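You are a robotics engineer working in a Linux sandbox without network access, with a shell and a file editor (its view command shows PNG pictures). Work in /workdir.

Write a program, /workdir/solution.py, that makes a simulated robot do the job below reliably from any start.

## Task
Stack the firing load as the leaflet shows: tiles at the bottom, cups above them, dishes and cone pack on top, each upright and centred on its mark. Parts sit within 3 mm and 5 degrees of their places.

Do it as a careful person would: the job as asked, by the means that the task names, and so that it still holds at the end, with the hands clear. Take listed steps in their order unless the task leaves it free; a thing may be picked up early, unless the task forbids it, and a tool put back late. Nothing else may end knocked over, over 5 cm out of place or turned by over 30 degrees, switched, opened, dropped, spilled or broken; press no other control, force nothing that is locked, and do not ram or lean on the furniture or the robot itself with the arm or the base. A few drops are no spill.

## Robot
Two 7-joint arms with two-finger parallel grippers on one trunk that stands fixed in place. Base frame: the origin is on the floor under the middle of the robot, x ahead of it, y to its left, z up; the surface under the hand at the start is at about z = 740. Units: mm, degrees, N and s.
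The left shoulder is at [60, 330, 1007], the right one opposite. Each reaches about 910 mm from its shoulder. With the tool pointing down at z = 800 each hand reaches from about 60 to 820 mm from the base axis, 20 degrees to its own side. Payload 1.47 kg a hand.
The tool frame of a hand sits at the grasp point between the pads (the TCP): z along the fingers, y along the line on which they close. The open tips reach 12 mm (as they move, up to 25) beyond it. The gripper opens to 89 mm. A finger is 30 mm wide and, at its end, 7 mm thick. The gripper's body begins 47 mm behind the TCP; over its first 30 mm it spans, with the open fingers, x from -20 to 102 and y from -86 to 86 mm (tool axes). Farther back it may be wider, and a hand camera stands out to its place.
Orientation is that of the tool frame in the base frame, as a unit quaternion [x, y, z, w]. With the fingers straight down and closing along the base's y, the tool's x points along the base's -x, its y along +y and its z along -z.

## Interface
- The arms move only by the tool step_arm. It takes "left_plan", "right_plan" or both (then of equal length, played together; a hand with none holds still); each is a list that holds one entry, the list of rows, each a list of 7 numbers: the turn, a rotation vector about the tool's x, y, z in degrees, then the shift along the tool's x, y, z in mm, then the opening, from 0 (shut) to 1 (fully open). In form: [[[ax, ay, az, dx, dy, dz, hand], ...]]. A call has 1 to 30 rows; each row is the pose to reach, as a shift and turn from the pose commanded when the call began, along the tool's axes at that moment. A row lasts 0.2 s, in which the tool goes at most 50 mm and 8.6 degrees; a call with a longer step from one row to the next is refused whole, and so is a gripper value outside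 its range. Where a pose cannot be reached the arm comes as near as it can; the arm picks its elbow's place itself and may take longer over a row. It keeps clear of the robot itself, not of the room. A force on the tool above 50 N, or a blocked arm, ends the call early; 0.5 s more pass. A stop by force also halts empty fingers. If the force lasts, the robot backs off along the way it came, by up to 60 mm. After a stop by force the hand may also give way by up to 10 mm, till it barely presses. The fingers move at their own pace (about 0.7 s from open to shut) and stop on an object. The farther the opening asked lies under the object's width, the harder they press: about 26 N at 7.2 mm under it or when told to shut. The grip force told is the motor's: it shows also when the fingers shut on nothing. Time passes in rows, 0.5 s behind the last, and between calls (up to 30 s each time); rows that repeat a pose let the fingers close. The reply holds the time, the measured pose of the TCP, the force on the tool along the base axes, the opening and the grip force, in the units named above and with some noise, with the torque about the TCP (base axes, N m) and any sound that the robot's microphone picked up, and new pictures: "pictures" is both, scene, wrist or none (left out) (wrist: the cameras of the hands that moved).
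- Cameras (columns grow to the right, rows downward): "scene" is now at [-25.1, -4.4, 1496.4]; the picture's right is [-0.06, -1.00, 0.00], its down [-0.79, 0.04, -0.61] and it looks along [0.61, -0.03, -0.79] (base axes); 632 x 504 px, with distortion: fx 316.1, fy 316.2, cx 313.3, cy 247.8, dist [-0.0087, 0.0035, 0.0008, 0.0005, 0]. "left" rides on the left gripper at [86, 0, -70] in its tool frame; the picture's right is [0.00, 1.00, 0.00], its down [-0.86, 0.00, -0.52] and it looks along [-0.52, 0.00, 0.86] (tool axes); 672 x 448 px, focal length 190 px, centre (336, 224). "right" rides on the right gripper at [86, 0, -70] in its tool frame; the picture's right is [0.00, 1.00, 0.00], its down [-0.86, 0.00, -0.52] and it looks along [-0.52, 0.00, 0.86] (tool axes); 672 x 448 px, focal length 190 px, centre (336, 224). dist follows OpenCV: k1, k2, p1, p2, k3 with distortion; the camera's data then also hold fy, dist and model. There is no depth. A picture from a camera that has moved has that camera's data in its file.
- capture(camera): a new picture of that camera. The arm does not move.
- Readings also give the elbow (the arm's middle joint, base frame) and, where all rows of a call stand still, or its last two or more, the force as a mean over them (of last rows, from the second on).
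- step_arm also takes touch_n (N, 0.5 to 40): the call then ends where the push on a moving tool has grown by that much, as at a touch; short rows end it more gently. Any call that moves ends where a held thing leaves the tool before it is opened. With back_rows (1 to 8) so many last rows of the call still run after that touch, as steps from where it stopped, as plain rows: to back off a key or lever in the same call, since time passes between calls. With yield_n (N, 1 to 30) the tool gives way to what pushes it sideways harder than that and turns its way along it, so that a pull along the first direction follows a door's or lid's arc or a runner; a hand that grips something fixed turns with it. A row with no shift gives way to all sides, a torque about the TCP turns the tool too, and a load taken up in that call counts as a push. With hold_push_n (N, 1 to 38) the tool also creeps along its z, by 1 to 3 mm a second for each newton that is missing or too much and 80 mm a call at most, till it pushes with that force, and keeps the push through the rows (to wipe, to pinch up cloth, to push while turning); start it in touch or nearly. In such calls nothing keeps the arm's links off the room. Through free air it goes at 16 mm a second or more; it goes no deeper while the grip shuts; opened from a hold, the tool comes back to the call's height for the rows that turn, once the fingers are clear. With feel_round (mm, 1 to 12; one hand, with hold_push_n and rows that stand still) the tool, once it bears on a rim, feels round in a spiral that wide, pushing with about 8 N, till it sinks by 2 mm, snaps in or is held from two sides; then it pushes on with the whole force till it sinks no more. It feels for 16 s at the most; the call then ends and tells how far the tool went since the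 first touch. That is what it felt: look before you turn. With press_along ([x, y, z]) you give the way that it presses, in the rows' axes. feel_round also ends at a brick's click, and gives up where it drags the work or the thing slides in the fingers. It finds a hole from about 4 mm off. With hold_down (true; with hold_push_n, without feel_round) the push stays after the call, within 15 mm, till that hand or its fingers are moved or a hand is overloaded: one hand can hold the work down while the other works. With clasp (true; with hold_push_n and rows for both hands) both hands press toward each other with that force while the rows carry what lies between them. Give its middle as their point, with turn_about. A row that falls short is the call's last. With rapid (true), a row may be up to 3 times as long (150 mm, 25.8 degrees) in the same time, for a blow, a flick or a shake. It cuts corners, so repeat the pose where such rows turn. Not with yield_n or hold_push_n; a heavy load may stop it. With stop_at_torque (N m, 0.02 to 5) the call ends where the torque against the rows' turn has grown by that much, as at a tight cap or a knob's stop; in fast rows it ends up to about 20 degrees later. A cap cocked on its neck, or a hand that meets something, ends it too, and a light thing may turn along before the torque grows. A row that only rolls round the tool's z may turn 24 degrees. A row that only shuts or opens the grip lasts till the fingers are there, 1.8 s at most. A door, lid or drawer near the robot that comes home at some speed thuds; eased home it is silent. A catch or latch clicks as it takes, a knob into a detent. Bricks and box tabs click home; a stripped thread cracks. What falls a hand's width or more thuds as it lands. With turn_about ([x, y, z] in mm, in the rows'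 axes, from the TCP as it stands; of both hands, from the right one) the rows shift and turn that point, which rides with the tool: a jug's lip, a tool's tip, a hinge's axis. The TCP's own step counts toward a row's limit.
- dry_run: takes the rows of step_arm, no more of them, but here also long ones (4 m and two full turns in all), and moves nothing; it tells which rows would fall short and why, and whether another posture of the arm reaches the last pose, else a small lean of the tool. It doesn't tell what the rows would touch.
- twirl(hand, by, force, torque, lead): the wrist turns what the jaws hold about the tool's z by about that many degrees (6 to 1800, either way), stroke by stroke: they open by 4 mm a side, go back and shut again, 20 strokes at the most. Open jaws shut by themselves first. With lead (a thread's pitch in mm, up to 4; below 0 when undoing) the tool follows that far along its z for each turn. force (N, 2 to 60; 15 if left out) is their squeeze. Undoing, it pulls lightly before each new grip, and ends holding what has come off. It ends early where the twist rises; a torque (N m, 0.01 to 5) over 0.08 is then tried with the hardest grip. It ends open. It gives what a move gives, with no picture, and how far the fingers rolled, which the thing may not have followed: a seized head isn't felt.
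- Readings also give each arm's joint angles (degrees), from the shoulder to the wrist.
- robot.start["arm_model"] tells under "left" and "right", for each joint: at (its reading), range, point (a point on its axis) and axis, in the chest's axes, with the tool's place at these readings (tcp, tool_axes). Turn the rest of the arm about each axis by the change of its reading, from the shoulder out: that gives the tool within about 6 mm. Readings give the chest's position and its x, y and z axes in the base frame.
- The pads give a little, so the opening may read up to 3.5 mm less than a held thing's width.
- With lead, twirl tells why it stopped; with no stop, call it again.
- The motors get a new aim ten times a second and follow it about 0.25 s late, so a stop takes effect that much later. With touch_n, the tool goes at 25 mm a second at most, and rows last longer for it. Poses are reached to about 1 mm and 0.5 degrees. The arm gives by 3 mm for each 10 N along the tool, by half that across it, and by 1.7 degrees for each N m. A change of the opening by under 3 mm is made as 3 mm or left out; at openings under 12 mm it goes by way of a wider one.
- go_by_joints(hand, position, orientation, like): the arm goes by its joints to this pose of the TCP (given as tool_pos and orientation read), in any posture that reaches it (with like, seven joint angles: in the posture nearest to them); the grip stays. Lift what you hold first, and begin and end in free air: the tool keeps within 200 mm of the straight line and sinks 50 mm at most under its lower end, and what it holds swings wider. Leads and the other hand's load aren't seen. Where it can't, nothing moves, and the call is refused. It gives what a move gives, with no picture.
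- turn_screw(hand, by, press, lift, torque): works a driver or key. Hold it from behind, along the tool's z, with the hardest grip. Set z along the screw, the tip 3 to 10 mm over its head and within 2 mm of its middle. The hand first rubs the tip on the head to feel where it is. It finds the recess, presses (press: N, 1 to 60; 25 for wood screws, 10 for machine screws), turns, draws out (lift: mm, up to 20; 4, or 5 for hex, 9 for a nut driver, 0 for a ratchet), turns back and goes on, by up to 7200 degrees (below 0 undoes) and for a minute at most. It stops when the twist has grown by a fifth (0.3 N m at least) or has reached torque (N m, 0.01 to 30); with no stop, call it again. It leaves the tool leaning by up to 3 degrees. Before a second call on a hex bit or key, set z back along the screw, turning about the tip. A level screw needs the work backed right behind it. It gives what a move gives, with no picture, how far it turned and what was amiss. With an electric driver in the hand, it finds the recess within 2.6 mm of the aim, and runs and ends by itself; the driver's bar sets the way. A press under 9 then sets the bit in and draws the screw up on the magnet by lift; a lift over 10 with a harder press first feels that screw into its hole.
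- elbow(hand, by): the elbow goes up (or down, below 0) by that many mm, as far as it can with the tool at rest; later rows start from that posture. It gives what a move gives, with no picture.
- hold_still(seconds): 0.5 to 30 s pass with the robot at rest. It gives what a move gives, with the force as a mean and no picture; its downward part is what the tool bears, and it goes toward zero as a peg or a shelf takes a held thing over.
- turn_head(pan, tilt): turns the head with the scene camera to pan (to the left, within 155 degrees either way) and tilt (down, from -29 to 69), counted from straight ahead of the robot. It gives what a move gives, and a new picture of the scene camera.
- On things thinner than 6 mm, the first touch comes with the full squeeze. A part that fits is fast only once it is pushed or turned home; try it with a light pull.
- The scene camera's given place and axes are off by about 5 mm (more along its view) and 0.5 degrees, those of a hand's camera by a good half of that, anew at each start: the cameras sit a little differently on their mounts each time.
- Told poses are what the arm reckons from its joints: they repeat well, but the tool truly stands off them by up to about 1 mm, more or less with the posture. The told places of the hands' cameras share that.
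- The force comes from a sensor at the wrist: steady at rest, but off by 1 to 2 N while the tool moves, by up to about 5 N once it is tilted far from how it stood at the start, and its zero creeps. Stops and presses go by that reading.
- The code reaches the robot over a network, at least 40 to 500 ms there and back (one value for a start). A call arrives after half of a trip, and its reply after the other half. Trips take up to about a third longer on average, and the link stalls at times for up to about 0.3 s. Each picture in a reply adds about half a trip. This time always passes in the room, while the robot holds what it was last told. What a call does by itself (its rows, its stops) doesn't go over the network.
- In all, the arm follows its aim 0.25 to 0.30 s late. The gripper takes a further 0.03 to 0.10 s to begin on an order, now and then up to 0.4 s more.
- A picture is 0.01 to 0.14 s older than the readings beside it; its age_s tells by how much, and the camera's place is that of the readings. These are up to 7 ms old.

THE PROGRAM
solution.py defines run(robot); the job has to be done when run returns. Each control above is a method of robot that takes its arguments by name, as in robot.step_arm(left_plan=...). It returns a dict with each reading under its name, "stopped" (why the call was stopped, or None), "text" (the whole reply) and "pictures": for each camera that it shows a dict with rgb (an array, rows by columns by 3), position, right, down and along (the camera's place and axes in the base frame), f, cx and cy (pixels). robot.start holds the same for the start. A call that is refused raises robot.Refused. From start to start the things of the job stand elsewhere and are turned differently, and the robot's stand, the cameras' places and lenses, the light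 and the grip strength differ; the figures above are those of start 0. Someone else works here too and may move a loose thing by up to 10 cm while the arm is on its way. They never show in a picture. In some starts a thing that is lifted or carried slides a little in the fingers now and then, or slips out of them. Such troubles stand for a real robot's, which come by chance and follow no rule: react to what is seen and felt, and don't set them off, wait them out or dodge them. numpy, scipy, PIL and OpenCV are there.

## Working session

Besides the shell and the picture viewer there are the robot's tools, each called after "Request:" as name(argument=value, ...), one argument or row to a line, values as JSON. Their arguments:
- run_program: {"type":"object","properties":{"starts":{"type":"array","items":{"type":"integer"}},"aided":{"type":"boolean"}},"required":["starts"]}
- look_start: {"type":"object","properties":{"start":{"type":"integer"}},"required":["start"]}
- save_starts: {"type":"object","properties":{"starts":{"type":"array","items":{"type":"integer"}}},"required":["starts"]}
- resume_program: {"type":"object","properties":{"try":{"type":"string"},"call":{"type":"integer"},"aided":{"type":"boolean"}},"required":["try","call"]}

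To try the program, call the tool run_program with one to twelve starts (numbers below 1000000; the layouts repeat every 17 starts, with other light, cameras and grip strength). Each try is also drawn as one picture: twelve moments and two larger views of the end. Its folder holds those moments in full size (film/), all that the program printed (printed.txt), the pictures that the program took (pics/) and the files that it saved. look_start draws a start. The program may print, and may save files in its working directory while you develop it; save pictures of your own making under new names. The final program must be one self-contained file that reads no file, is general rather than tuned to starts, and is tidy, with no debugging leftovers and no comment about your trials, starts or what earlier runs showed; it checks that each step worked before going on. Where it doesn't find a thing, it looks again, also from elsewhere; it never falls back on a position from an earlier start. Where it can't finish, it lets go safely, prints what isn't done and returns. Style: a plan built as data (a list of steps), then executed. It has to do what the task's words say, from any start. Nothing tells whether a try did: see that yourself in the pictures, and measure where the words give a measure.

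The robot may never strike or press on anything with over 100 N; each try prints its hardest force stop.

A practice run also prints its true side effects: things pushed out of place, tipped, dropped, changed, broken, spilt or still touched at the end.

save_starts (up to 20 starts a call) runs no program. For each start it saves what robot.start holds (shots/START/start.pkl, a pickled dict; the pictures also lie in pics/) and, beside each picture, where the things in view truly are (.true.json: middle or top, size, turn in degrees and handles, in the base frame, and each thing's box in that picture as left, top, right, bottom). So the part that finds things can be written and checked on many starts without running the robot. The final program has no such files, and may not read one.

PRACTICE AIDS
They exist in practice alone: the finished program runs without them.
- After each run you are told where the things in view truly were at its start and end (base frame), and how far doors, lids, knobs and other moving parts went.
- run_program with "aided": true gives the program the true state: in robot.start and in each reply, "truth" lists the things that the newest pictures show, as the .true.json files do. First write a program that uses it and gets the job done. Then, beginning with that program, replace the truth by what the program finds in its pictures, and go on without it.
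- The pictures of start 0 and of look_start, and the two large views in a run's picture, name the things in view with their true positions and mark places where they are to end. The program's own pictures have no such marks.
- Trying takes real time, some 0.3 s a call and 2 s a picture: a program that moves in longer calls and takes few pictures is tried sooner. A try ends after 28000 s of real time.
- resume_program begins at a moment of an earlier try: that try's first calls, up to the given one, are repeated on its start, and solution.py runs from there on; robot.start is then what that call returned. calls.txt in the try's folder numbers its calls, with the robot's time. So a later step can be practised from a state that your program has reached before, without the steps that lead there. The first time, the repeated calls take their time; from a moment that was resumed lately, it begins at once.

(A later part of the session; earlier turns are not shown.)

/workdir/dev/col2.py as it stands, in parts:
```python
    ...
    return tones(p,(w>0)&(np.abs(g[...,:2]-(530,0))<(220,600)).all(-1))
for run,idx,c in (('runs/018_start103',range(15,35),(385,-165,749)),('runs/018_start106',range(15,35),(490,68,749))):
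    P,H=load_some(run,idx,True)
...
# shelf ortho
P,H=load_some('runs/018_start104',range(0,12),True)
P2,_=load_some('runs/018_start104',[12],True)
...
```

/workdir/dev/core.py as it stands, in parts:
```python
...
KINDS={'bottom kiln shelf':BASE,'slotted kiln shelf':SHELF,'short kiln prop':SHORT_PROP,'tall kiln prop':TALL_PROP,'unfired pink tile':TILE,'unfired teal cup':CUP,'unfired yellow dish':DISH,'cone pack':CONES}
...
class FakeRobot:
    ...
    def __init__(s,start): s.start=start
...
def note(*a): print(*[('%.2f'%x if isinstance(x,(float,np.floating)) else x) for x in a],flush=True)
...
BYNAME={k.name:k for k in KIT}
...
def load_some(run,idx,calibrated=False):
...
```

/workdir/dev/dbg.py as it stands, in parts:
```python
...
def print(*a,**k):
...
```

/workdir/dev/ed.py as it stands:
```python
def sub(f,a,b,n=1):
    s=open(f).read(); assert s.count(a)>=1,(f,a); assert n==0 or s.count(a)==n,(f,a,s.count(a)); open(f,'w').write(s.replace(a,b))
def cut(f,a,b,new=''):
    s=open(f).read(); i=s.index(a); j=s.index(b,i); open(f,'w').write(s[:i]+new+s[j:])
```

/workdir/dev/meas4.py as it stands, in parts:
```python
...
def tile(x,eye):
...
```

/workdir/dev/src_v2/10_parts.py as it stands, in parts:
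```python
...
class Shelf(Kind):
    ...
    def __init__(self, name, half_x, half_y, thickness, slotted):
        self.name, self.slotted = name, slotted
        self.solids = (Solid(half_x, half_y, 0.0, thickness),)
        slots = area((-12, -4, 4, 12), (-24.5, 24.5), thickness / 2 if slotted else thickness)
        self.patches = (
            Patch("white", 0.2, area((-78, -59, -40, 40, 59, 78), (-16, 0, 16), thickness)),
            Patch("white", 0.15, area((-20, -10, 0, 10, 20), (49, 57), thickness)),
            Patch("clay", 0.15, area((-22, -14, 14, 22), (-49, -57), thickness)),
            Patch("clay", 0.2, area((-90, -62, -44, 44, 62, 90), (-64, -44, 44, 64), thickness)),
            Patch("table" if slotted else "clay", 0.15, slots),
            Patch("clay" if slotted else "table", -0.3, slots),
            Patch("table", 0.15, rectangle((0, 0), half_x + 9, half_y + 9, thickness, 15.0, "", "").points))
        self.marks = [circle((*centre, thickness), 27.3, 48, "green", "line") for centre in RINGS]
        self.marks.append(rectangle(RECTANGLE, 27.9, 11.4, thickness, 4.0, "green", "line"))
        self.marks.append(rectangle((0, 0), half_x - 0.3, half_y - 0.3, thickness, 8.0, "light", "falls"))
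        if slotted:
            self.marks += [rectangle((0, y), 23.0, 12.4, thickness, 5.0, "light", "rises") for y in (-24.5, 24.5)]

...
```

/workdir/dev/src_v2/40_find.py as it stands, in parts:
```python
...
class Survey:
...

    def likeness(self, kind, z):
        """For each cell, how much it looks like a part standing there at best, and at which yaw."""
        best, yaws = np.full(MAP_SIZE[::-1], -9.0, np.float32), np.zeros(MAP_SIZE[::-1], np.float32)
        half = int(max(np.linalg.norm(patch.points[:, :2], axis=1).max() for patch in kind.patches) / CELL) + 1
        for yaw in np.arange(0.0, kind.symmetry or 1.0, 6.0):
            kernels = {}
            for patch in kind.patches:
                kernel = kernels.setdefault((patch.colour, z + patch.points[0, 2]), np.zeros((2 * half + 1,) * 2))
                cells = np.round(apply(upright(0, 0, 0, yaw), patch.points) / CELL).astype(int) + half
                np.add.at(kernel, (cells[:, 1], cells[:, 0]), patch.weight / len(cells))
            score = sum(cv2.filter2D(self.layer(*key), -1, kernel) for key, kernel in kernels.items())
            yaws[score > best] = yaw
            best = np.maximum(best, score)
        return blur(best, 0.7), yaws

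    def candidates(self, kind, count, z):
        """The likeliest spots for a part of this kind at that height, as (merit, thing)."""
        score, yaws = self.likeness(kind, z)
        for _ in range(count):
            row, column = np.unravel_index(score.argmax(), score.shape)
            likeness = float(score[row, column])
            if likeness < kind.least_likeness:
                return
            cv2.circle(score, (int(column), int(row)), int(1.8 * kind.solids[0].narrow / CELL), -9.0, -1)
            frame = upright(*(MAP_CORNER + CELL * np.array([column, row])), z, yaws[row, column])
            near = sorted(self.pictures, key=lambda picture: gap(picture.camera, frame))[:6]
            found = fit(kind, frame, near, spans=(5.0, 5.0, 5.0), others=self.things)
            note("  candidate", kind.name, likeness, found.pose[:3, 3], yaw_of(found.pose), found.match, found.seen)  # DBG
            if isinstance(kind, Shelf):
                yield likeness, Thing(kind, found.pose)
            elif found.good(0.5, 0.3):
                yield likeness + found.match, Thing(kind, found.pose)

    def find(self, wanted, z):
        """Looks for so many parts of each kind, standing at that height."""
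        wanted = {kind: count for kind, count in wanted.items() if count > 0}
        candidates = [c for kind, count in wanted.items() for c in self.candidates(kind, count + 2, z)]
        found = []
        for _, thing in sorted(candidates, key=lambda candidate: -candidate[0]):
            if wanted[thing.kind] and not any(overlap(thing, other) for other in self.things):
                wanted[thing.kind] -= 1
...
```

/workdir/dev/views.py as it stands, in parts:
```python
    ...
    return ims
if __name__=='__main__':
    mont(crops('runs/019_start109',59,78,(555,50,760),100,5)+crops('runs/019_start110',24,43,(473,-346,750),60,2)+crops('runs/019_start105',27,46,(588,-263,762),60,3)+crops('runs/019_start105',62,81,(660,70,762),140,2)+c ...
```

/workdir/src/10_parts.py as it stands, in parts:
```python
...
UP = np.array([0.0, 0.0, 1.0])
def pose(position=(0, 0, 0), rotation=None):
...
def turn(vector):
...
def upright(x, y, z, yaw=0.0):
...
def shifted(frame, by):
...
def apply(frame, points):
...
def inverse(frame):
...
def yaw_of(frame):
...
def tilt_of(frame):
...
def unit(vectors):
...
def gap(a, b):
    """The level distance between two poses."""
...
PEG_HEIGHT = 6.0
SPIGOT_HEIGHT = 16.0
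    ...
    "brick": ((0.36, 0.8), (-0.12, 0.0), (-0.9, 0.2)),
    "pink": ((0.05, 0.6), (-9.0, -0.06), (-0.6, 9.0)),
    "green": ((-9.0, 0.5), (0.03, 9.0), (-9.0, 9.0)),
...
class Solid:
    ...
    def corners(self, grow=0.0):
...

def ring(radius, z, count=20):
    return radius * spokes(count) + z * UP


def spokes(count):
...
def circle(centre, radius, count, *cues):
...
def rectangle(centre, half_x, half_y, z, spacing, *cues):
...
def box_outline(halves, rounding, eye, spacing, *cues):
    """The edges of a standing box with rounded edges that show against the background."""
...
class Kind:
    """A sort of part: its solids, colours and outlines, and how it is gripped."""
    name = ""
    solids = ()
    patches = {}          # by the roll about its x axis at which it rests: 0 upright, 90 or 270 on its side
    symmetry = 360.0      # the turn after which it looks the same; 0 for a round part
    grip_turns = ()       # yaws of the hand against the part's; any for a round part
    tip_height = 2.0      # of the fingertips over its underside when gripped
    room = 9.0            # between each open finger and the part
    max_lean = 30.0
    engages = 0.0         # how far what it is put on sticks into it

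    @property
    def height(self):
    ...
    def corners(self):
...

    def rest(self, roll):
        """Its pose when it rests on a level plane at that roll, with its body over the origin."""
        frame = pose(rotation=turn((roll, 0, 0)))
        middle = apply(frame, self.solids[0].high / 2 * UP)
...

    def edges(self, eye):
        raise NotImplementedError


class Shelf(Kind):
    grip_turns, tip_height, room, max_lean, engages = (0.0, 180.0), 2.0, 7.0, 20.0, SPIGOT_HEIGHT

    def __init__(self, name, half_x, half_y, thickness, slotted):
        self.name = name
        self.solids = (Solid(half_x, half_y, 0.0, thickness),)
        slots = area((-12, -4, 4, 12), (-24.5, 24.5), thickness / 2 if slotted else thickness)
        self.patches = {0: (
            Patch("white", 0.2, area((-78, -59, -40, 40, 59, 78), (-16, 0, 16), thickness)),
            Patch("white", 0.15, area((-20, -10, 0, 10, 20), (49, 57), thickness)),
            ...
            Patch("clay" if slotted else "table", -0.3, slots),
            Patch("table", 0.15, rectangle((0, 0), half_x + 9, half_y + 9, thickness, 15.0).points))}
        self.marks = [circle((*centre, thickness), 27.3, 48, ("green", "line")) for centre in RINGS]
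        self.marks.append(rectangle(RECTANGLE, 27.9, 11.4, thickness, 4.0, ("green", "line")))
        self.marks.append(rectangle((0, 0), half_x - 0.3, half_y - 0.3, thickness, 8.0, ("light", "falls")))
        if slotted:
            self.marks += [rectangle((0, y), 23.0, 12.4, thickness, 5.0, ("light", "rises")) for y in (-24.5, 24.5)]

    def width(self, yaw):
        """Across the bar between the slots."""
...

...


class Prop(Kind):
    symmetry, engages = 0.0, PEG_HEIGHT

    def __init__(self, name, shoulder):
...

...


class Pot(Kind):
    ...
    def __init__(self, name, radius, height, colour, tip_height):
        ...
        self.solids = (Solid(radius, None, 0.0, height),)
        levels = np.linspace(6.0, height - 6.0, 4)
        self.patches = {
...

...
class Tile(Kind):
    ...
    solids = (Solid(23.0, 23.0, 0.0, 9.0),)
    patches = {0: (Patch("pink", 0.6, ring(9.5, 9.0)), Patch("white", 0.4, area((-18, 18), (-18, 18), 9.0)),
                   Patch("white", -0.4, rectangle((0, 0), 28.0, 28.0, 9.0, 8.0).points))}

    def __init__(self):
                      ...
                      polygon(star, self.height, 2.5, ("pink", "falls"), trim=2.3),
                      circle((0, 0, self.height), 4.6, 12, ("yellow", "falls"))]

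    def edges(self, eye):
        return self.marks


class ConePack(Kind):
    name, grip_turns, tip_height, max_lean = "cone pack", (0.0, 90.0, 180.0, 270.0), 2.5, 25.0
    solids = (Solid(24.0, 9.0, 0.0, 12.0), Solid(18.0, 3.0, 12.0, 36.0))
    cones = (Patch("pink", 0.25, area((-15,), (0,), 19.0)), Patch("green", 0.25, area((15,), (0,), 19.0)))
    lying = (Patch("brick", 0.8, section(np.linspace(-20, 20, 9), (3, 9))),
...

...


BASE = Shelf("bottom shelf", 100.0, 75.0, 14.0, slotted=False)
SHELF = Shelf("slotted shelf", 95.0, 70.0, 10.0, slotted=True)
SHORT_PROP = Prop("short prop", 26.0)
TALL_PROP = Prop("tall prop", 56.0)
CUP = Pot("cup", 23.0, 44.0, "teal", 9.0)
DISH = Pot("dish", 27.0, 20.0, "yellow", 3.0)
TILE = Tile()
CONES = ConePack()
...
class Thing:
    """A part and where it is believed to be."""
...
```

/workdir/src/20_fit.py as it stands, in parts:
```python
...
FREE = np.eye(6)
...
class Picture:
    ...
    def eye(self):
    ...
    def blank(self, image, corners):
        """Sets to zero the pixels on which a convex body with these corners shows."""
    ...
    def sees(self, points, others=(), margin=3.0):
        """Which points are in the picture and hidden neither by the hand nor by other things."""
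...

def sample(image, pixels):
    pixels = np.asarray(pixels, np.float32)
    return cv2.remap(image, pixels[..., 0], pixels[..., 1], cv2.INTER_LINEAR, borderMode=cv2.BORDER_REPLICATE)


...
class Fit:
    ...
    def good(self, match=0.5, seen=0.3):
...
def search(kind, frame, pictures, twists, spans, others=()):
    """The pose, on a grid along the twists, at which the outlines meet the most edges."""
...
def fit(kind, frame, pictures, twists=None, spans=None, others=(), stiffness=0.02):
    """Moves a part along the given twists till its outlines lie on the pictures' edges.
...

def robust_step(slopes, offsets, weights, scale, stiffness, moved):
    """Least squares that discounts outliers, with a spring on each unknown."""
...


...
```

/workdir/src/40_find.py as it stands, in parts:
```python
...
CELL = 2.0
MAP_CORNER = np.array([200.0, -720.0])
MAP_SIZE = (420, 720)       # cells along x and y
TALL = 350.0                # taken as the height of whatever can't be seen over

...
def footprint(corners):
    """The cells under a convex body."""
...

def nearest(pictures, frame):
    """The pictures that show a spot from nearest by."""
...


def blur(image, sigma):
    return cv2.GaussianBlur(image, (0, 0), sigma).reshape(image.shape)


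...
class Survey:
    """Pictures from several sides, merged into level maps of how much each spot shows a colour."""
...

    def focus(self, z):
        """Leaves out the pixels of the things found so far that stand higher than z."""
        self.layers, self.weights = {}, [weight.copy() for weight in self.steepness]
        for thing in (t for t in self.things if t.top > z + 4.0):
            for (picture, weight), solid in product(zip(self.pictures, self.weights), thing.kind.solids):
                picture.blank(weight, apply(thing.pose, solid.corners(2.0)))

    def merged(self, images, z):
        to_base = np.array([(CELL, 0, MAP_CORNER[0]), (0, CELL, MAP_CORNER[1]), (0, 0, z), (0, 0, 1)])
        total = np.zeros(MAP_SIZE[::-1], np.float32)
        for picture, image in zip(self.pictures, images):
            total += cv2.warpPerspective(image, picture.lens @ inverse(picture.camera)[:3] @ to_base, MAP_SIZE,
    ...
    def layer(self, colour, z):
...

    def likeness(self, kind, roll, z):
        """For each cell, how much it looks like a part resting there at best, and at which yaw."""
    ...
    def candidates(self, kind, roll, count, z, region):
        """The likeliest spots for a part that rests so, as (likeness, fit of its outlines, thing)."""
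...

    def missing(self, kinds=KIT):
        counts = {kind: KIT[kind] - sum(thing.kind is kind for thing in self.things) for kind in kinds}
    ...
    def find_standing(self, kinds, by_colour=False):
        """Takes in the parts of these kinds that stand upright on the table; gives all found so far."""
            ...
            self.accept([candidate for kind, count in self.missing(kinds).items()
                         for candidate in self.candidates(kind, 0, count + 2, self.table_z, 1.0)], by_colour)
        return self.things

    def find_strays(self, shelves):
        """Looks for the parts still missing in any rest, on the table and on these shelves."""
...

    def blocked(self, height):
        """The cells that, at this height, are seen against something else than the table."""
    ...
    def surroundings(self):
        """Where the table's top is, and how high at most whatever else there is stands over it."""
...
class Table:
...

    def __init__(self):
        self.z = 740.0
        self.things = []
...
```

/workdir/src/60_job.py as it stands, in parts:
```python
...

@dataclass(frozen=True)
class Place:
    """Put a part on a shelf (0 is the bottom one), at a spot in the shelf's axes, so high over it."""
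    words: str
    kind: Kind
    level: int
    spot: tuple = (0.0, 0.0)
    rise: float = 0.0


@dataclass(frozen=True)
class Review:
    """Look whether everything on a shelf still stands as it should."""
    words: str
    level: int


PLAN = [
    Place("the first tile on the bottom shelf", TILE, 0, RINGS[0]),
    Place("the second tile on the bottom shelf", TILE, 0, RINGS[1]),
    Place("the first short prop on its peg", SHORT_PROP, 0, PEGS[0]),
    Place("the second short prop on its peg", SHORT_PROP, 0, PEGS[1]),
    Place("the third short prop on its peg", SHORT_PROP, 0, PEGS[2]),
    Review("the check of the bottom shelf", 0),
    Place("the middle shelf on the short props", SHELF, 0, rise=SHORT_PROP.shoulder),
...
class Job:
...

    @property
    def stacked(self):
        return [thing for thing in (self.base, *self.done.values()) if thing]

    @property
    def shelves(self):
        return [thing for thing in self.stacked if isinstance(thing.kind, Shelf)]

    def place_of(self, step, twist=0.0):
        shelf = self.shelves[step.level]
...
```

View /workdir/dev/a.png

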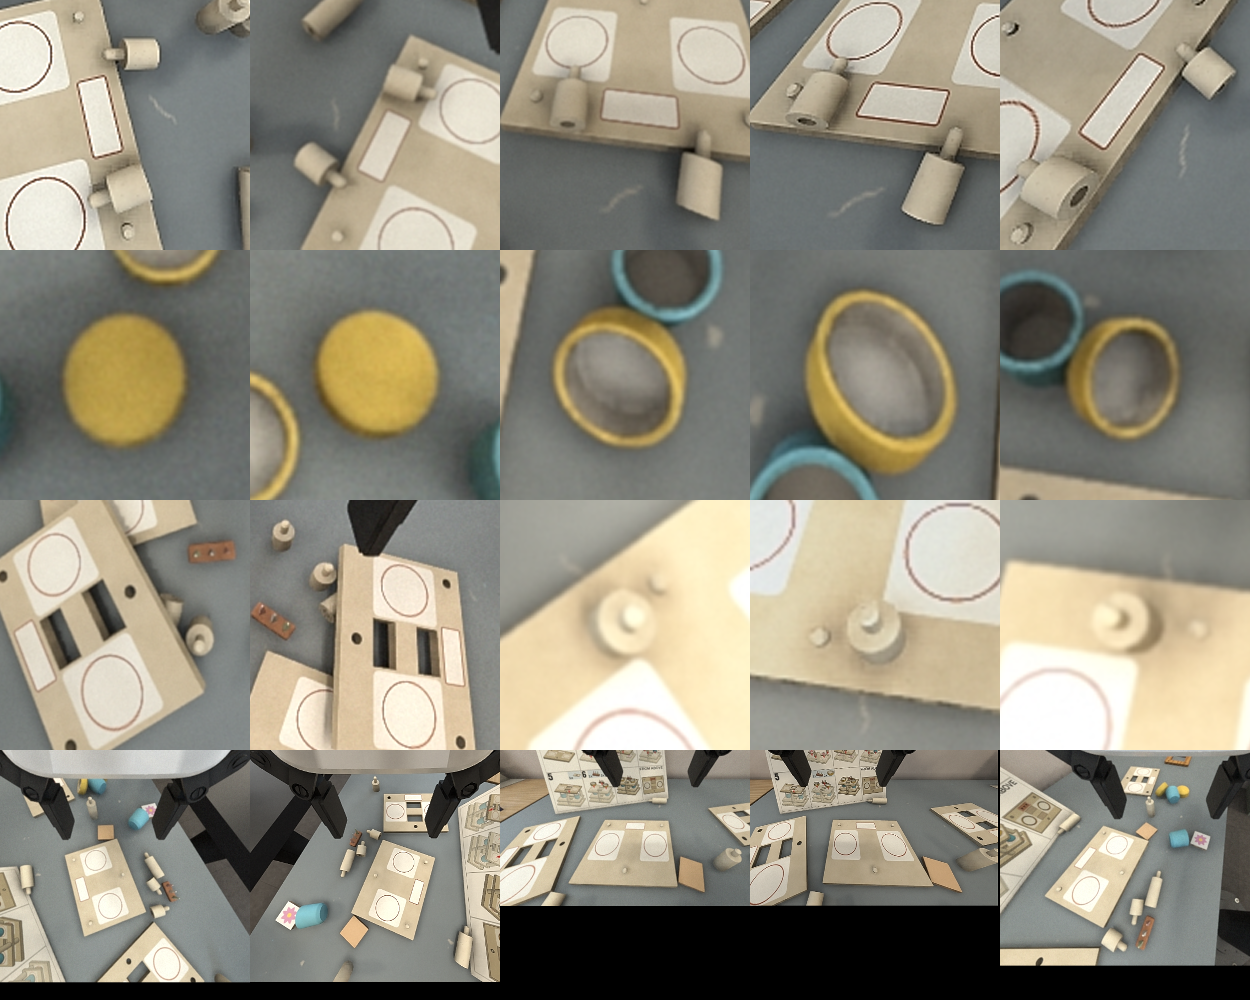

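```bash
cd /workdir; export OMP_NUM_THREADS=1; cp -r src dev/src_v4
cat > /tmp/e3.py <<'EOF'
import sys; sys.path.insert(0,'dev')
from ed import *
P,F,H,D,L,J=['src/%s.py'%n for n in ('10_parts','20_fit','30_hand','40_find','50_plan','60_job')]
sub(P,'''    "pink": ((0.05''','''    "terracotta": ((0.37, 0.7), (-0.02, 0.05), (-0.8, 0.7)),
    "pink": ((0.05''')
cut(P,'''@dataclass
class Patch:''','def ring(','''@dataclass
class Patch:
    """Points in a part's axes that show a colour to the side that they face; with a weight below
    zero, that don't."""
    colour: str
    weight: float
    points: np.ndarray
    faces: tuple = (0.0, 0.0, 1.0)


def wall(colour, radius, levels, count):
    return Patch(colour, 1.0, np.vstack([ring(radius, z, count) for z in levels]), np.tile(spokes(count), (len(levels), 1)))


def sides(colour, half_x, half_y, z, spacing):
    outline = rectangle((0, 0), half_x, half_y, z, spacing)
    return Patch(colour, 1.0, outline.points, outline.outward)


def area(xs, ys, z):
    return np.stack(np.meshgrid(xs, ys, [z]), -1).reshape(-1, 3).astype(float)


''')
sub(P,'''    patches = {}          # by the roll about its x axis at which it rests: 0 upright, 90 or 270 on its side
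''','''    patches = ()          # level patches by which it is known where it stands upright
    skin = ()             # patches all over it, by which it is known however it lies
    signals = ()          # colours that give it away
''')
cut(P,"    def rest(self, roll):","    def edges(self, eye):\n        raise",'''    def rest(self, turned):
        """Its pose when it rests on a level plane, turned by that vector, with its body over the origin."""
        frame = pose(rotation=turn(turned))
        x, y, _ = apply(frame, self.middle)
        return shifted(frame, (-x, -y, -apply(frame, self.corners())[:, 2].min()))

''')
sub(P,'''    @property
    def overlap(self):''','''    @property
    def middle(self):
        return self.solids[0].high / 2 * UP

    @property
    def overlap(self):''')
# shelf
sub(P,"        self.patches = {0: (\n","        self.patches = (\n")
sub(P,'''thickness, 15.0).points))}
''','''thickness, 15.0).points))
        self.skin = (
            Patch("white", 1.0, area((-87, -72, -46, -28, 28, 46, 72, 87), (-34, -12, 12, 34), thickness)),
            Patch("white", 2.0, area((-23, 0, 23), (46, 60), thickness)),
            Patch("clay", 1.0, area((-92, -60, -33, 33, 60, 92), (-67, -41, 41, 67), thickness)),
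            Patch("clay", 2.0, area((-20, 20), (-60, -46, -8, 8), thickness)),
            Patch("clay", -1.0, area((-70, -45, 45, 70), (0,), thickness)))
''')
sub(P,'''7.0, 20.0, SPIGOT_HEIGHT
''','''7.0, 20.0, SPIGOT_HEIGHT
    signals = ("white",)
''')
# prop
sub(P,"    symmetry, engages = 0.0, PEG_HEIGHT\n",'    symmetry, engages, signals = 0.0, PEG_HEIGHT, ("clay",)\n')
cut(P,'''        self.patches = {
            0: ([Patch("clay", weight''',"    def edges(self, eye):\n        body, spigot",'''        self.patches = (*(Patch("clay", weight, ring(7.0, z, 8)) for z, weight in zip(levels, (0.4, 0.3, 0.6))),
                        *(Patch("clay", -0.35, ring(21.0, z)) for z in levels),
                        Patch("clay", -0.3, ring(7.0, shoulder + 28.0, 8)))
        self.skin = (wall("clay", 11.5, np.linspace(1.0, shoulder - 1.0, 5), 12), wall("clay", 3.5, shoulder + np.array([7, 11, 15]), 6),
                     Patch("clay", 1.0, ring(10.0, shoulder, 8)), Patch("clay", 1.0, ring(10.0, 0.0, 8), -UP))

''')
# pot
cut(P,'''        levels = np.linspace(6.0, height - 6.0, 4)''',"    def edges(self, eye):\n        radius, height",'''        self.signals = (colour,)
        self.patches = (Patch(colour, 1.3, ring(radius - 2.0, height)), Patch(colour, -1.0, ring(8.0, height, 8)),
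                        Patch(colour, -0.4, ring(radius + 12.0, height)))
        self.skin = (wall(colour, radius - 1.0, np.linspace(5.0, height - 1.0, int(height / 10)), 14),
                     Patch(colour, 1.0, ring(radius - 2.0, height)), Patch(colour, -1.0, ring(radius - 9.0, height, 10)),
                     Patch(colour, 1.0, np.vstack([ring(radius - 6.0, 0.0, 14), ring(8.0, 0.0, 6)]), -UP))

''')
# tile
cut(P,'''    patches = {0: (Patch("pink", 0.6''',"    def __init__(self):\n        angles",'''    signals = ("pink", "terracotta")
    patches = (Patch("pink", 0.6, ring(9.5, 9.0)), Patch("white", 0.4, area((-18, 18), (-18, 18), 9.0)),
               Patch("white", -0.4, rectangle((0, 0), 28.0, 28.0, 9.0, 8.0).points))
    skin = (Patch("pink", 2.0, np.vstack([ring(7.5, 9.0, 8), ring(12.0, 9.0, 12)])),
            Patch("white", 2.0, area((-21, -15, 15, 21), (-21, -15, 15, 21), 9.0)),
            Patch("terracotta", 2.0, area((-21.5, -12, 0, 12, 21.5), (-21.5, -12, 0, 12, 21.5), 0.0), -UP),
            sides("terracotta", 23.0, 23.0, 4.0, 12.0))

''')
sub(P,'''                      circle((0, 0, self.height), 4.6, 12, ("yellow", "falls"))]

    def edges(self, eye):
        return self.marks
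''','''                      circle((0, 0, self.height), 4.6, 12, ("yellow", "falls"))]

    def edges(self, eye):
        if eye[2] > 0.1 * np.linalg.norm(eye):
            return self.marks
        return [box_outline((23.0, 23.0, 4.2), 0.5, eye, 3.0, ("warm", "falls"))]
''')
# cones
cut(P,'''    cones = (Patch("pink", 0.25''',"    def edges(self, eye):\n        return [box_outline((24.0",'''    signals = ("brick",)
    patches = (Patch("brick", 0.8, area(np.linspace(-20, 20, 9), (-5, 5), 6.0)),
               Patch("brick", -0.8, rectangle((0, 0), 32.0, 17.0, 6.0, 6.0).points),
               Patch("pink", 0.25, area((-15,), (0,), 19.0)), Patch("green", 0.25, area((15,), (0,), 19.0)))
    skin = (Patch("brick", 1.0, area((-22, -8, 8, 22), (-6, 6), 12.0)), Patch("brick", 1.0, area((-22, -8, 8, 22), (-6, 6), 0.0), -UP),
            sides("brick", 24.0, 9.0, 3.0, 8.0), sides("brick", 24.0, 9.0, 9.0, 8.0),
            *(Patch(colour, 1.0, ring(1.0, 0.0, 6) + (x, 0, z), spokes(6) + UP)
              for colour, x in (("pink", -15), ("green", 15)) for z in (17, 22)))

''')
cut(P,'''    @property
    def roll(self):''','''    @property
    def top(self)''','''    @property
    def fallen(self):
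        return tilt_of(self.pose) > 1.0

    @property
    def middle(self):
        return apply(self.pose, self.kind.middle)

''')
sub(F,'''def robust_step(''','''def fit_freely(kind, frame, pictures, others):
    """Fits a part that may lie anyhow, from a pose a few mm and degrees off."""
    for spans in ((5.0, 9.0), (3.0, 5.0)):
        arm = frame[:3, :3] @ kind.middle
        axes = frame[:3, :3].T if kind.symmetry else frame[:3, :2].T
        turns = np.array([(*np.cross(arm, np.radians(axis)), *axis) for axis in axes])
        frame = search(kind, frame, pictures, FREE[:3], np.full(3, spans[0]), others)
        frame = search(kind, frame, pictures, turns, np.full(len(turns), spans[1] / (2 if kind is SHELF else 1)), others)
        found = fit(kind, frame, pictures, np.vstack([FREE[:3], turns]), None, others)
        frame = found.pose
    return found


def robust_step(''')
cut(D,"    def focus(self, z):","    def merged(",'''    def focus(self, z):
        """Leaves out the pixels of the things found so far that stand higher than z."""
        self.leave_out([thing for thing in self.things if thing.top > z + 4.0])

    def leave_out(self, things):
        self.layers, self.weights = {}, [weight.copy() for weight in self.steepness]
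        for thing in things:
            for (picture, weight), solid in product(zip(self.pictures, self.weights), thing.kind.solids):
                picture.blank(weight, apply(thing.pose, solid.corners(2.0)))

''')
cut(D,"    def likeness(","    def missing(",'''    def likeness(self, kind, z):
        """For each cell, how much it looks like a part standing there at best, and at which yaw."""
        best, yaws = np.full(MAP_SIZE[::-1], -9.0, np.float32), np.zeros(MAP_SIZE[::-1], np.float32)
        half = int(max(np.linalg.norm(patch.points[:, :2], axis=1).max() for patch in kind.patches) / CELL) + 1
        for yaw in np.arange(0.0, kind.symmetry or 1.0, 6.0):
            kernels = {}
            for patch in kind.patches:
                kernel = kernels.setdefault((patch.colour, z + round(patch.points[0, 2])), np.zeros((2 * half + 1,) * 2))
                cells = np.round(apply(upright(0, 0, 0, yaw), patch.points) / CELL).astype(int) + half
                np.add.at(kernel, (cells[:, 1], cells[:, 0]), patch.weight / len(cells))
            score = sum(cv2.filter2D(self.layer(*key), -1, kernel) for key, kernel in kernels.items())
            yaws[score > best] = yaw
            best = np.maximum(best, score)
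        return blur(best, 0.7), yaws

    def standing(self, kind, count):
        """The likeliest spots for a part upright on the table, as (likeness, fit of its outlines, kind)."""
        score, yaws = self.likeness(kind, self.table_z)
        for likeness, cell in summits(score, count, 0.55, 1.8 * kind.solids[0].narrow):
            spot = upright(*(MAP_CORNER + CELL * np.array(cell[::-1])), self.table_z, yaws[cell])
            found = fit(kind, spot, nearest(self.pictures, spot), spans=(5.0, 5.0, 5.0), others=self.things)
            note("  candidate", kind.name, likeness, found.pose[:3, 3], yaw_of(found.pose), found.match, found.seen)  # DBG
            yield likeness, found, kind

    def resemblance(self, kind, rotations, middles, pictures):
        """For many poses of a part, how well the pictures show its skin there."""
        points = np.vstack([patch.points for patch in kind.skin]) - kind.middle
        faces = np.vstack([np.broadcast_to(patch.faces, patch.points.shape) for patch in kind.skin]).astype(np.float32)
        ends = np.cumsum([len(patch.points) for patch in kind.skin])
        placed = (points @ rotations.transpose(0, 2, 1) + middles[:, None]).astype(np.float32)
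        shown, total = np.zeros(len(middles)), np.zeros(len(middles))
        for picture, weights, shares in zip(self.pictures, self.weights, self.shares):
            if picture in pictures:
                pixels = cv2.perspectiveTransform(placed, picture.lens @ inverse(picture.camera)[:3])
                toward = np.einsum("nji,nj->ni", rotations, unit(picture.eye - middles)).astype(np.float32)
                weight = np.clip(3 * toward @ faces.T, 0, 1) * sample(weights, pixels, cv2.BORDER_CONSTANT) / 255
                for patch, there, part in zip(kind.skin, np.split(pixels, ends, 1), np.split(weight, ends, 1)):
                    shown += patch.weight * (part * sample(shares[patch.colour], there)).sum(1) / 255
                    total += max(patch.weight, 0) * part.sum(1)
        sunk = np.maximum(self.table_z - placed[..., 2].min(1), 0)
        return shown / (total + 0.15 * len(points)) - 0.03 * sunk

    def evolve(self, kind, spot, pictures):
        """The pose near a spot that best shows a part's skin, bred from random ones; with its likeness."""
        random, size = np.random.default_rng(0), np.linalg.norm(kind.corners() - kind.middle, axis=1).max()
        turns = Rotation.from_quat(random.normal(size=(4000, 4)) * ((0.1, 0.1, 1, 1) if kind is SHELF else 1))
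        middles = spot + random.normal(size=(4000, 3)) * (0.3 * size, 0.3 * size, 8.0)
        flips = Rotation.from_rotvec(np.pi * np.vstack([np.eye(3), np.zeros((20, 3))]))
        for spread in np.geomspace(0.2, 0.015, 16):
            scores = self.resemblance(kind, turns.as_matrix(), middles, pictures)
            order = np.argsort(-scores)
            best = pose(middles[order[0]], turns[order[0]].as_matrix()) @ pose(-kind.middle)
            parents = np.repeat(order[:80], 10)
            steps = spread * random.uniform(0.3, 1.5, (800, 1)) * random.normal(size=(800, 6))
            middles = middles[parents] + 0.6 * size * steps[:, :3]
            turns = Rotation.from_rotvec(steps[:, 3:]) * turns[parents] * flips[random.integers(len(flips), size=800)]
        return float(scores.max()), best

    def lying(self, kind, count):
        """The likeliest poses for a part that lies anyhow, as (likeness, fit of its outlines, kind)."""
        shelves_mislead = any(patch.colour == "clay" for patch in kind.skin)
        self.leave_out([thing for thing in self.things if shelves_mislead or not isinstance(thing.kind, Shelf)])
        levels = np.arange(self.table_z + 10.0, max([self.table_z + 30.0, *(t.top for t in self.things)]) + 15.0, 14.0)
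        narrow = kind.solids[0].narrow
        signs = np.array([blur(sum(self.layer(colour, z) for colour in kind.signals), 0.3 * narrow) for z in levels])
        signs[:, ~footprint(area(*WORK_AREA, 0.0)).astype(bool)] = 0.0
        for _, cell in summits(signs.max(0), count, 0.12, 2.5 * narrow if narrow < 30 else narrow):
            spot = pose((*(MAP_CORNER + CELL * np.array(cell[::-1])), levels[signs[:, cell[0], cell[1]].argmax()]))
            near = nearest(self.pictures, spot, 8)
            likeness, frame = self.evolve(kind, spot[:3, 3], near)
            found = fit_freely(kind, frame, near[:6], self.things)
            note("  lying", kind.name, _, spot[:3, 3], likeness, apply(frame, kind.middle), tilt_of(frame), "fit", apply(found.pose, kind.middle), tilt_of(found.pose), found.match, found.seen)  # DBG
            yield likeness, found, kind

''')
sub(D,"for candidate in self.candidates(kind, 0, count + 2, self.table_z, 1.0)], by_colour)","for candidate in self.standing(kind, count + 2)], by_colour)")
cut(D,"    def find_strays(","    def blocked(",'''    def find_strays(self, kinds):
        """Takes in the parts of these kinds that are still missing, however they lie."""
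        self.accept([candidate for kind, count in self.missing(kinds).items() for candidate in self.lying(kind, count + 3)], least=1.3)

    def accept(self, candidates, by_colour=False, least=1.48):
        """Takes in the convincing candidates, best first.  Going by colour alone does for the
        shelves while the cameras aren't calibrated, and the outlines don't yet fit closely."""
        merits = [(likeness + (0.7 if by_colour else found.match * found.good()), Thing(kind, found.pose))
                  for likeness, found, kind in candidates]
        for merit, thing in sorted(merits, key=lambda pair: -pair[0]):
            if merit >= least and self.missing([thing.kind]) and not any(overlap(thing, other) for other in self.things):
                self.things.append(thing)

''')
cut(D,'def nearest(','def blur(','''def nearest(pictures, frame, count=6):
    """The pictures that show a spot from nearest by."""
    return sorted(pictures, key=lambda p: gap(p.camera, frame) + 1000.0 * (not p.sees(frame[None, :3, 3])[0]))[:count]


def summits(score, count, least, apart):
    """The highest cells of a map, at least that far apart, as (value, cell)."""
    for _ in range(count):
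        cell = np.unravel_index(score.argmax(), score.shape)
        if score[cell] < least:
            return
        yield float(score[cell]), cell
        cv2.circle(score, (int(cell[1]), int(cell[0])), int(apart / CELL), -9.0, -1)


''')
sub(D,"TALL = 350.0 ","WORK_AREA = ((270.0, 790.0), (-600.0, 560.0))\nTALL = 350.0 ")
sub(F,'''def sample(image, pixels):''','''def sample(image, pixels, border=cv2.BORDER_REPLICATE):''')
sub(F,"borderMode=cv2.BORDER_REPLICATE)","borderMode=border)")
EOF
python3 /tmp/e3.py
cat > dev/stray.py <<'EOF'
# general finder on logged surveys
import sys; sys.path.insert(0,'/workdir/dev')
from core import *
import core,time
cv2.setNumThreads(1)
CASES=[('019_start105',27),('019_start105',62),('019_start105',85),('019_start107',25),('019_start107',58),('019_start107',84),
('019_start109',27),('019_start109',59),('019_start109',85),('019_start110',24),('019_start110',59),('019_start110',85),
('019_start112',27),('019_start112',59),('018_start103',15),('018_start106',15),('018_start104',50),('017_start50',69),('012_start37',80),('012_start43',121)]
HALF={BASE:10,SHELF:5,SHORT_PROP:21,TALL_PROP:36,TILE:4.2,CUP:22,DISH:10,CONES:18}
def load_case(i,n=20):
    run,a=CASES[i]; run='runs/'+run
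    if '012_' in run: n=12
    P,H=load_some(run,range(a,a+n),True)
    truth=[]
    for p in P[::-1]:
        for t in p.truth or []:
            if t['name'] in KINDS and not any(np.linalg.norm(np.subtract(t['centre'],o['centre']))<5 for o in truth): truth.append(t)
    e=P[0].entry
    st=[Thing(BYNAME[n],Pp) for n,Pp,s in e['things'] if s and np.isfinite(Pp).all()]
    if truth: st=[t for t in st if dist(t,truth)[0]<4]
    return P,e['z'],st,truth
def dist(t,truth):
    c=apply(t.pose,[0,0,HALF[t.kind]]); ts=[x for x in truth if KINDS[x['name']] is t.kind]
    if not ts: return 999,None
    x=min(ts,key=lambda x:np.linalg.norm(x['centre']-c)); return np.linalg.norm(x['centre']-c),x
if __name__=='__main__':
  n=12 if '-12' in sys.argv else 20
  for i in [int(a) for a in sys.argv[1:] if a[0]!='-']:
    P,z,st,truth=load_case(i,n); log=[]
    core.note=lambda *a:log.append(a)
    t0=time.process_time(); S=Survey(P,z,st); std=[]
    for g in ((BASE,SHELF),(CUP,DISH,TILE,CONES),(TALL_PROP,SHORT_PROP)):
        k=len(S.things); S.find_standing(g); std+=S.things[k:]
        if SHELF in g: S.find_strays(g)
    t1=time.process_time()
    S.find_strays((CUP,DISH,TILE,CONES)); S.find_strays((TALL_PROP,SHORT_PROP))
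    if hasattr(S,'find_on_shelves'): S.find_on_shelves()
    print('==',i,CASES[i],'%.0f+%.0fs'%(t1-t0,time.process_time()-t1),'missing',[k.name for k in S.missing()])
    if '-v' in sys.argv:
        for a in log:
            if a[0] in('  lying','  shelf'): print(*[('%.2f'%x if isinstance(x,(float,np.floating)) else np.round(x).astype(int) if isinstance(x,np.ndarray) else x) for x in a])
    for t in S.things:
        d,x=dist(t,truth)
        if t not in st and (t not in std or 3<d<999): print('   ','STD' if t in std else '','%-13s'%t.kind.name,t.middle.round(),'tilt %.1f'%tilt_of(t.pose),'| d %.1f tilt %s'%(d,x['tilt']) if x else '')
    for x in truth:
        if not any(dist(t,[x])[0]<5 for t in S.things): print('    UNFOUND',x['name'],x['centre'],x['tilt'])
    pickle.dump(dict(z=z,things=[(t.kind.name,t.pose) for t in S.things],sur=S.surroundings()),open('/workdir/dev/case%02d.pkl'%i,'wb'))
EOF
(python3 dev/stray.py 0 2 -v > dev/d0.txt 2>&1 & python3 dev/stray.py 14 16 -v > dev/d1.txt 2>&1; wait); cat dev/d0.txt dev/d1.txt | cut -c1-200
```

```text
== 0 ('019_start105', 27) 17+12s missing ['cup', 'dish']
  lying cup 0.82 [604 -18 778] 0.80 [603 -15 781] 162.63 fit [605 -18 770] 152.89 0.46 5.03
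  lying cup 0.18 [620  36 750] 0.76 [607 -15 771] 147.53 fit [604 -18 773] 155.87 0.46 5.23
  lying cup 0.14 [550  -2 820] 0.74 [597 -14 789] 154.08 fit [598 -16 785] 151.03 0.32 6.00
  lying cup 0.14 [588 -72 820] 0.73 [601 -16 781] 143.68 fit [603 -12 784] 139.95 0.38 6.00
  lying dish 0.52 [ 664 -600  750] 0.55 [ 663 -599  765] 56.44 fit [ 664 -596  765] 44.71 0.34 5.08
  lying dish 0.40 [770 520 750] 0.42 [743 519 765] 58.32 fit [750 517 769] 59.80 0.37 4.85
  lying dish 0.39 [ 626 -546  806] 0.53 [ 629 -582  784] 58.25 fit [ 625 -574  790] 51.06 0.22 4.99
  lying dish 0.35 [704 518 750] 0.46 [714 518 765] 59.98 fit [714 517 768] 59.29 0.44 5.45
  lying tall prop 0.92 [516 -34 750] 0.87 [514 -31 752] 89.81 fit [514 -30 753] 89.37 0.81 5.76
  lying tall prop 0.89 [522 560 778] 0.82 [522 574 758] 103.64 fit [517 564 765] 100.57 0.44 5.37
  lying tall prop 0.89 [440 560 820] 0.79 [486 619 814] 107.08 fit [488 623 818] 102.63 0.41 3.95
  lying tall prop 0.87 [402 560 820] 0.76 [445 564 785] 162.66 fit [440 565 778] 164.73 0.46 2.30
     tall prop     [514. -30. 753.] tilt 89.4 | d 1.0 tilt 90
    UNFOUND unfired teal cup [603.0, -15.0, 776.0] 87
    UNFOUND unfired yellow dish [588.0, -263.0, 762.0] 44
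== 2 ('019_start105', 85) 20+16s missing ['short prop', 'tall prop', 'tile']
  lying slotted shelf 0.28 [694 108 750] 0.85 [691  56 763] 14.14 fit [691  56 762] 13.11 0.83 5.74
  lying slotted shelf 0.25 [ 790 -106  778] 0.65 [884 -63 843] 46.42 fit [880 -61 838] 44.70 0.22 2.92
  lying slotted shelf 0.23 [ 790 -178  778] 0.64 [877 -81 845] 35.51 fit [882 -78 844] 39.02 0.21 2.53
  lying slotted shelf 0.22 [790 -34 778] 0.67 [880  37 832] 46.89 fit [886  39 830] 51.82 0.27 3.19
  lying cup 0.89 [ 424 -100  764] 0.89 [ 424 -100  763] 88.03 fit [ 424 -100  762] 86.69 0.68 5.46
  lying cup 0.88 [ 498 -170  764] 0.93 [ 497 -170  763] 87.24 fit [ 498 -170  762] 88.92 0.79 5.20
  lying cup 0.23 [ 444 -154  820] 0.74 [ 497 -175  788] 173.19 fit [ 497 -173  773] 161.58 0.37 6.00
  lying cup 0.21 [456 -54 806] 0.80 [427 -99 770] 148.54 fit [428 -98 770] 144.82 0.38 5.08
  lying cup 0.21 [ 500 -114  820] 0.78 [ 497 -171  782] 171.80 fit [ 497 -172  773] 165.92 0.37 4.70
  lying tile 0.95 [404 444 750] 0.93 [407 429 757] 157.93 fit [398 426 740] 151.36 0.29 5.76
  lying tile 0.95 [578 434 750] 0.93 [577 421 756] 157.44 fit [574 423 743] 171.00 0.38 5.74
  lying tile 0.95 [524 450 750] 0.93 [543 424 756] 157.71 fit [540 423 741] 176.05 0.29 5.46
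  lying tile 0.94 [466 438 750] 0.94 [451 426 747] 176.03 fit [453 423 744] 173.42 0.35 5.81
  lying tall prop 0.89 [524 556 778] 0.82 [522 575 757] 101.90 fit [516 573 765] 104.98 0.44 5.28
  lying tall prop 0.89 [440 560 820] 0.77 [487 610 820] 84.92 fit [486 609 816] 87.33 0.42 3.83
  lying tall prop 0.88 [790  12 820] 0.89 [845  23 776] 111.62 fit [846  27 774] 101.10 0.50 5.55
  lying tall prop 0.88 [620  76 750] 0.82 [648  65 762] 109.61 fit [648  65 775] 109.97 0.38 3.86
  lying tall prop 0.87 [404 560 820] 0.75 [445 569 784] 164.49 fit [437 569 785] 145.58 0.49 2.42
  lying short prop 0.89 [524 556 778] 0.83 [514 584 755] 108.94 fit [515 580 755] 101.27 0.41 5.48
  lying short prop 0.89 [440 560 820] 0.75 [443 562 791] 105.23 fit [443 566 789] 88.55 0.45 2.52
  lying short prop 0.88 [790  12 820] 0.88 [837  19 782] 92.24 fit [834  23 785] 108.39 0.41 5.50
  lying short prop 0.88 [620  76 750] 0.86 [623  74 756] 8.69 fit [622  79 764] 4.71 0.32 2.87
     slotted shelf [691.  56. 762.] tilt 13.1 | d 0.8 tilt 13
     cup           [ 498. -170.  762.] tilt 88.9 | d 0.9 tilt 87
     cup           [ 424. -100.  762.] tilt 86.7 | d 0.6 tilt 87
    UNFOUND unfired pink tile [572.0, -210.0, 752.0] 19
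    UNFOUND short kiln prop [626.0, -156.0, 775.0] 0
    UNFOUND tall kiln prop [634.0, 97.0, 752.0] 90
    UNFOUND tall kiln prop [5113.0, -13506.0, -59968.0] 26
== 14 ('018_start103', 15) 15+4s missing ['tile']
  lying tile 0.97 [344 546 751] 0.92 [334 503 748] 175.58 fit [338 496 742] 159.72 0.07 5.70
  lying tile 0.97 [354 486 751] 0.93 [334 469 751] 170.48 fit [335 473 740] 173.15 0.29 5.59
  lying tile 0.97 [408 470 821] 0.92 [373 452 791] 102.77 fit [370 449 778] 111.04 0.23 4.80
  lying tile 0.97 [478 514 751] 0.93 [483 496 752] 174.52 fit [492 507 756] 174.03 0.16 5.84
== 16 ('018_start104', 50) 20+0s missing ['slotted shelf']
  lying slotted shelf 0.34 [790  32 778] 0.64 [832  56 767] 27.33 fit [837  55 768] 30.48 0.25 5.16
  lying slotted shelf 0.30 [790 -40 778] 0.68 [877  54 827] 36.78 fit [875  56 833] 27.87 0.25 2.17
  lying slotted shelf 0.30 [788 102 792] 0.65 [877  55 826] 37.40 fit [882  61 826] 35.16 0.22 2.97
  lying slotted shelf 0.24 [790 172 806] 0.66 [859 130 850] 45.43 fit [865 129 855] 48.34 0.26 2.20
    UNFOUND slotted kiln shelf [663.0, 301.0, 753.0] 4
```

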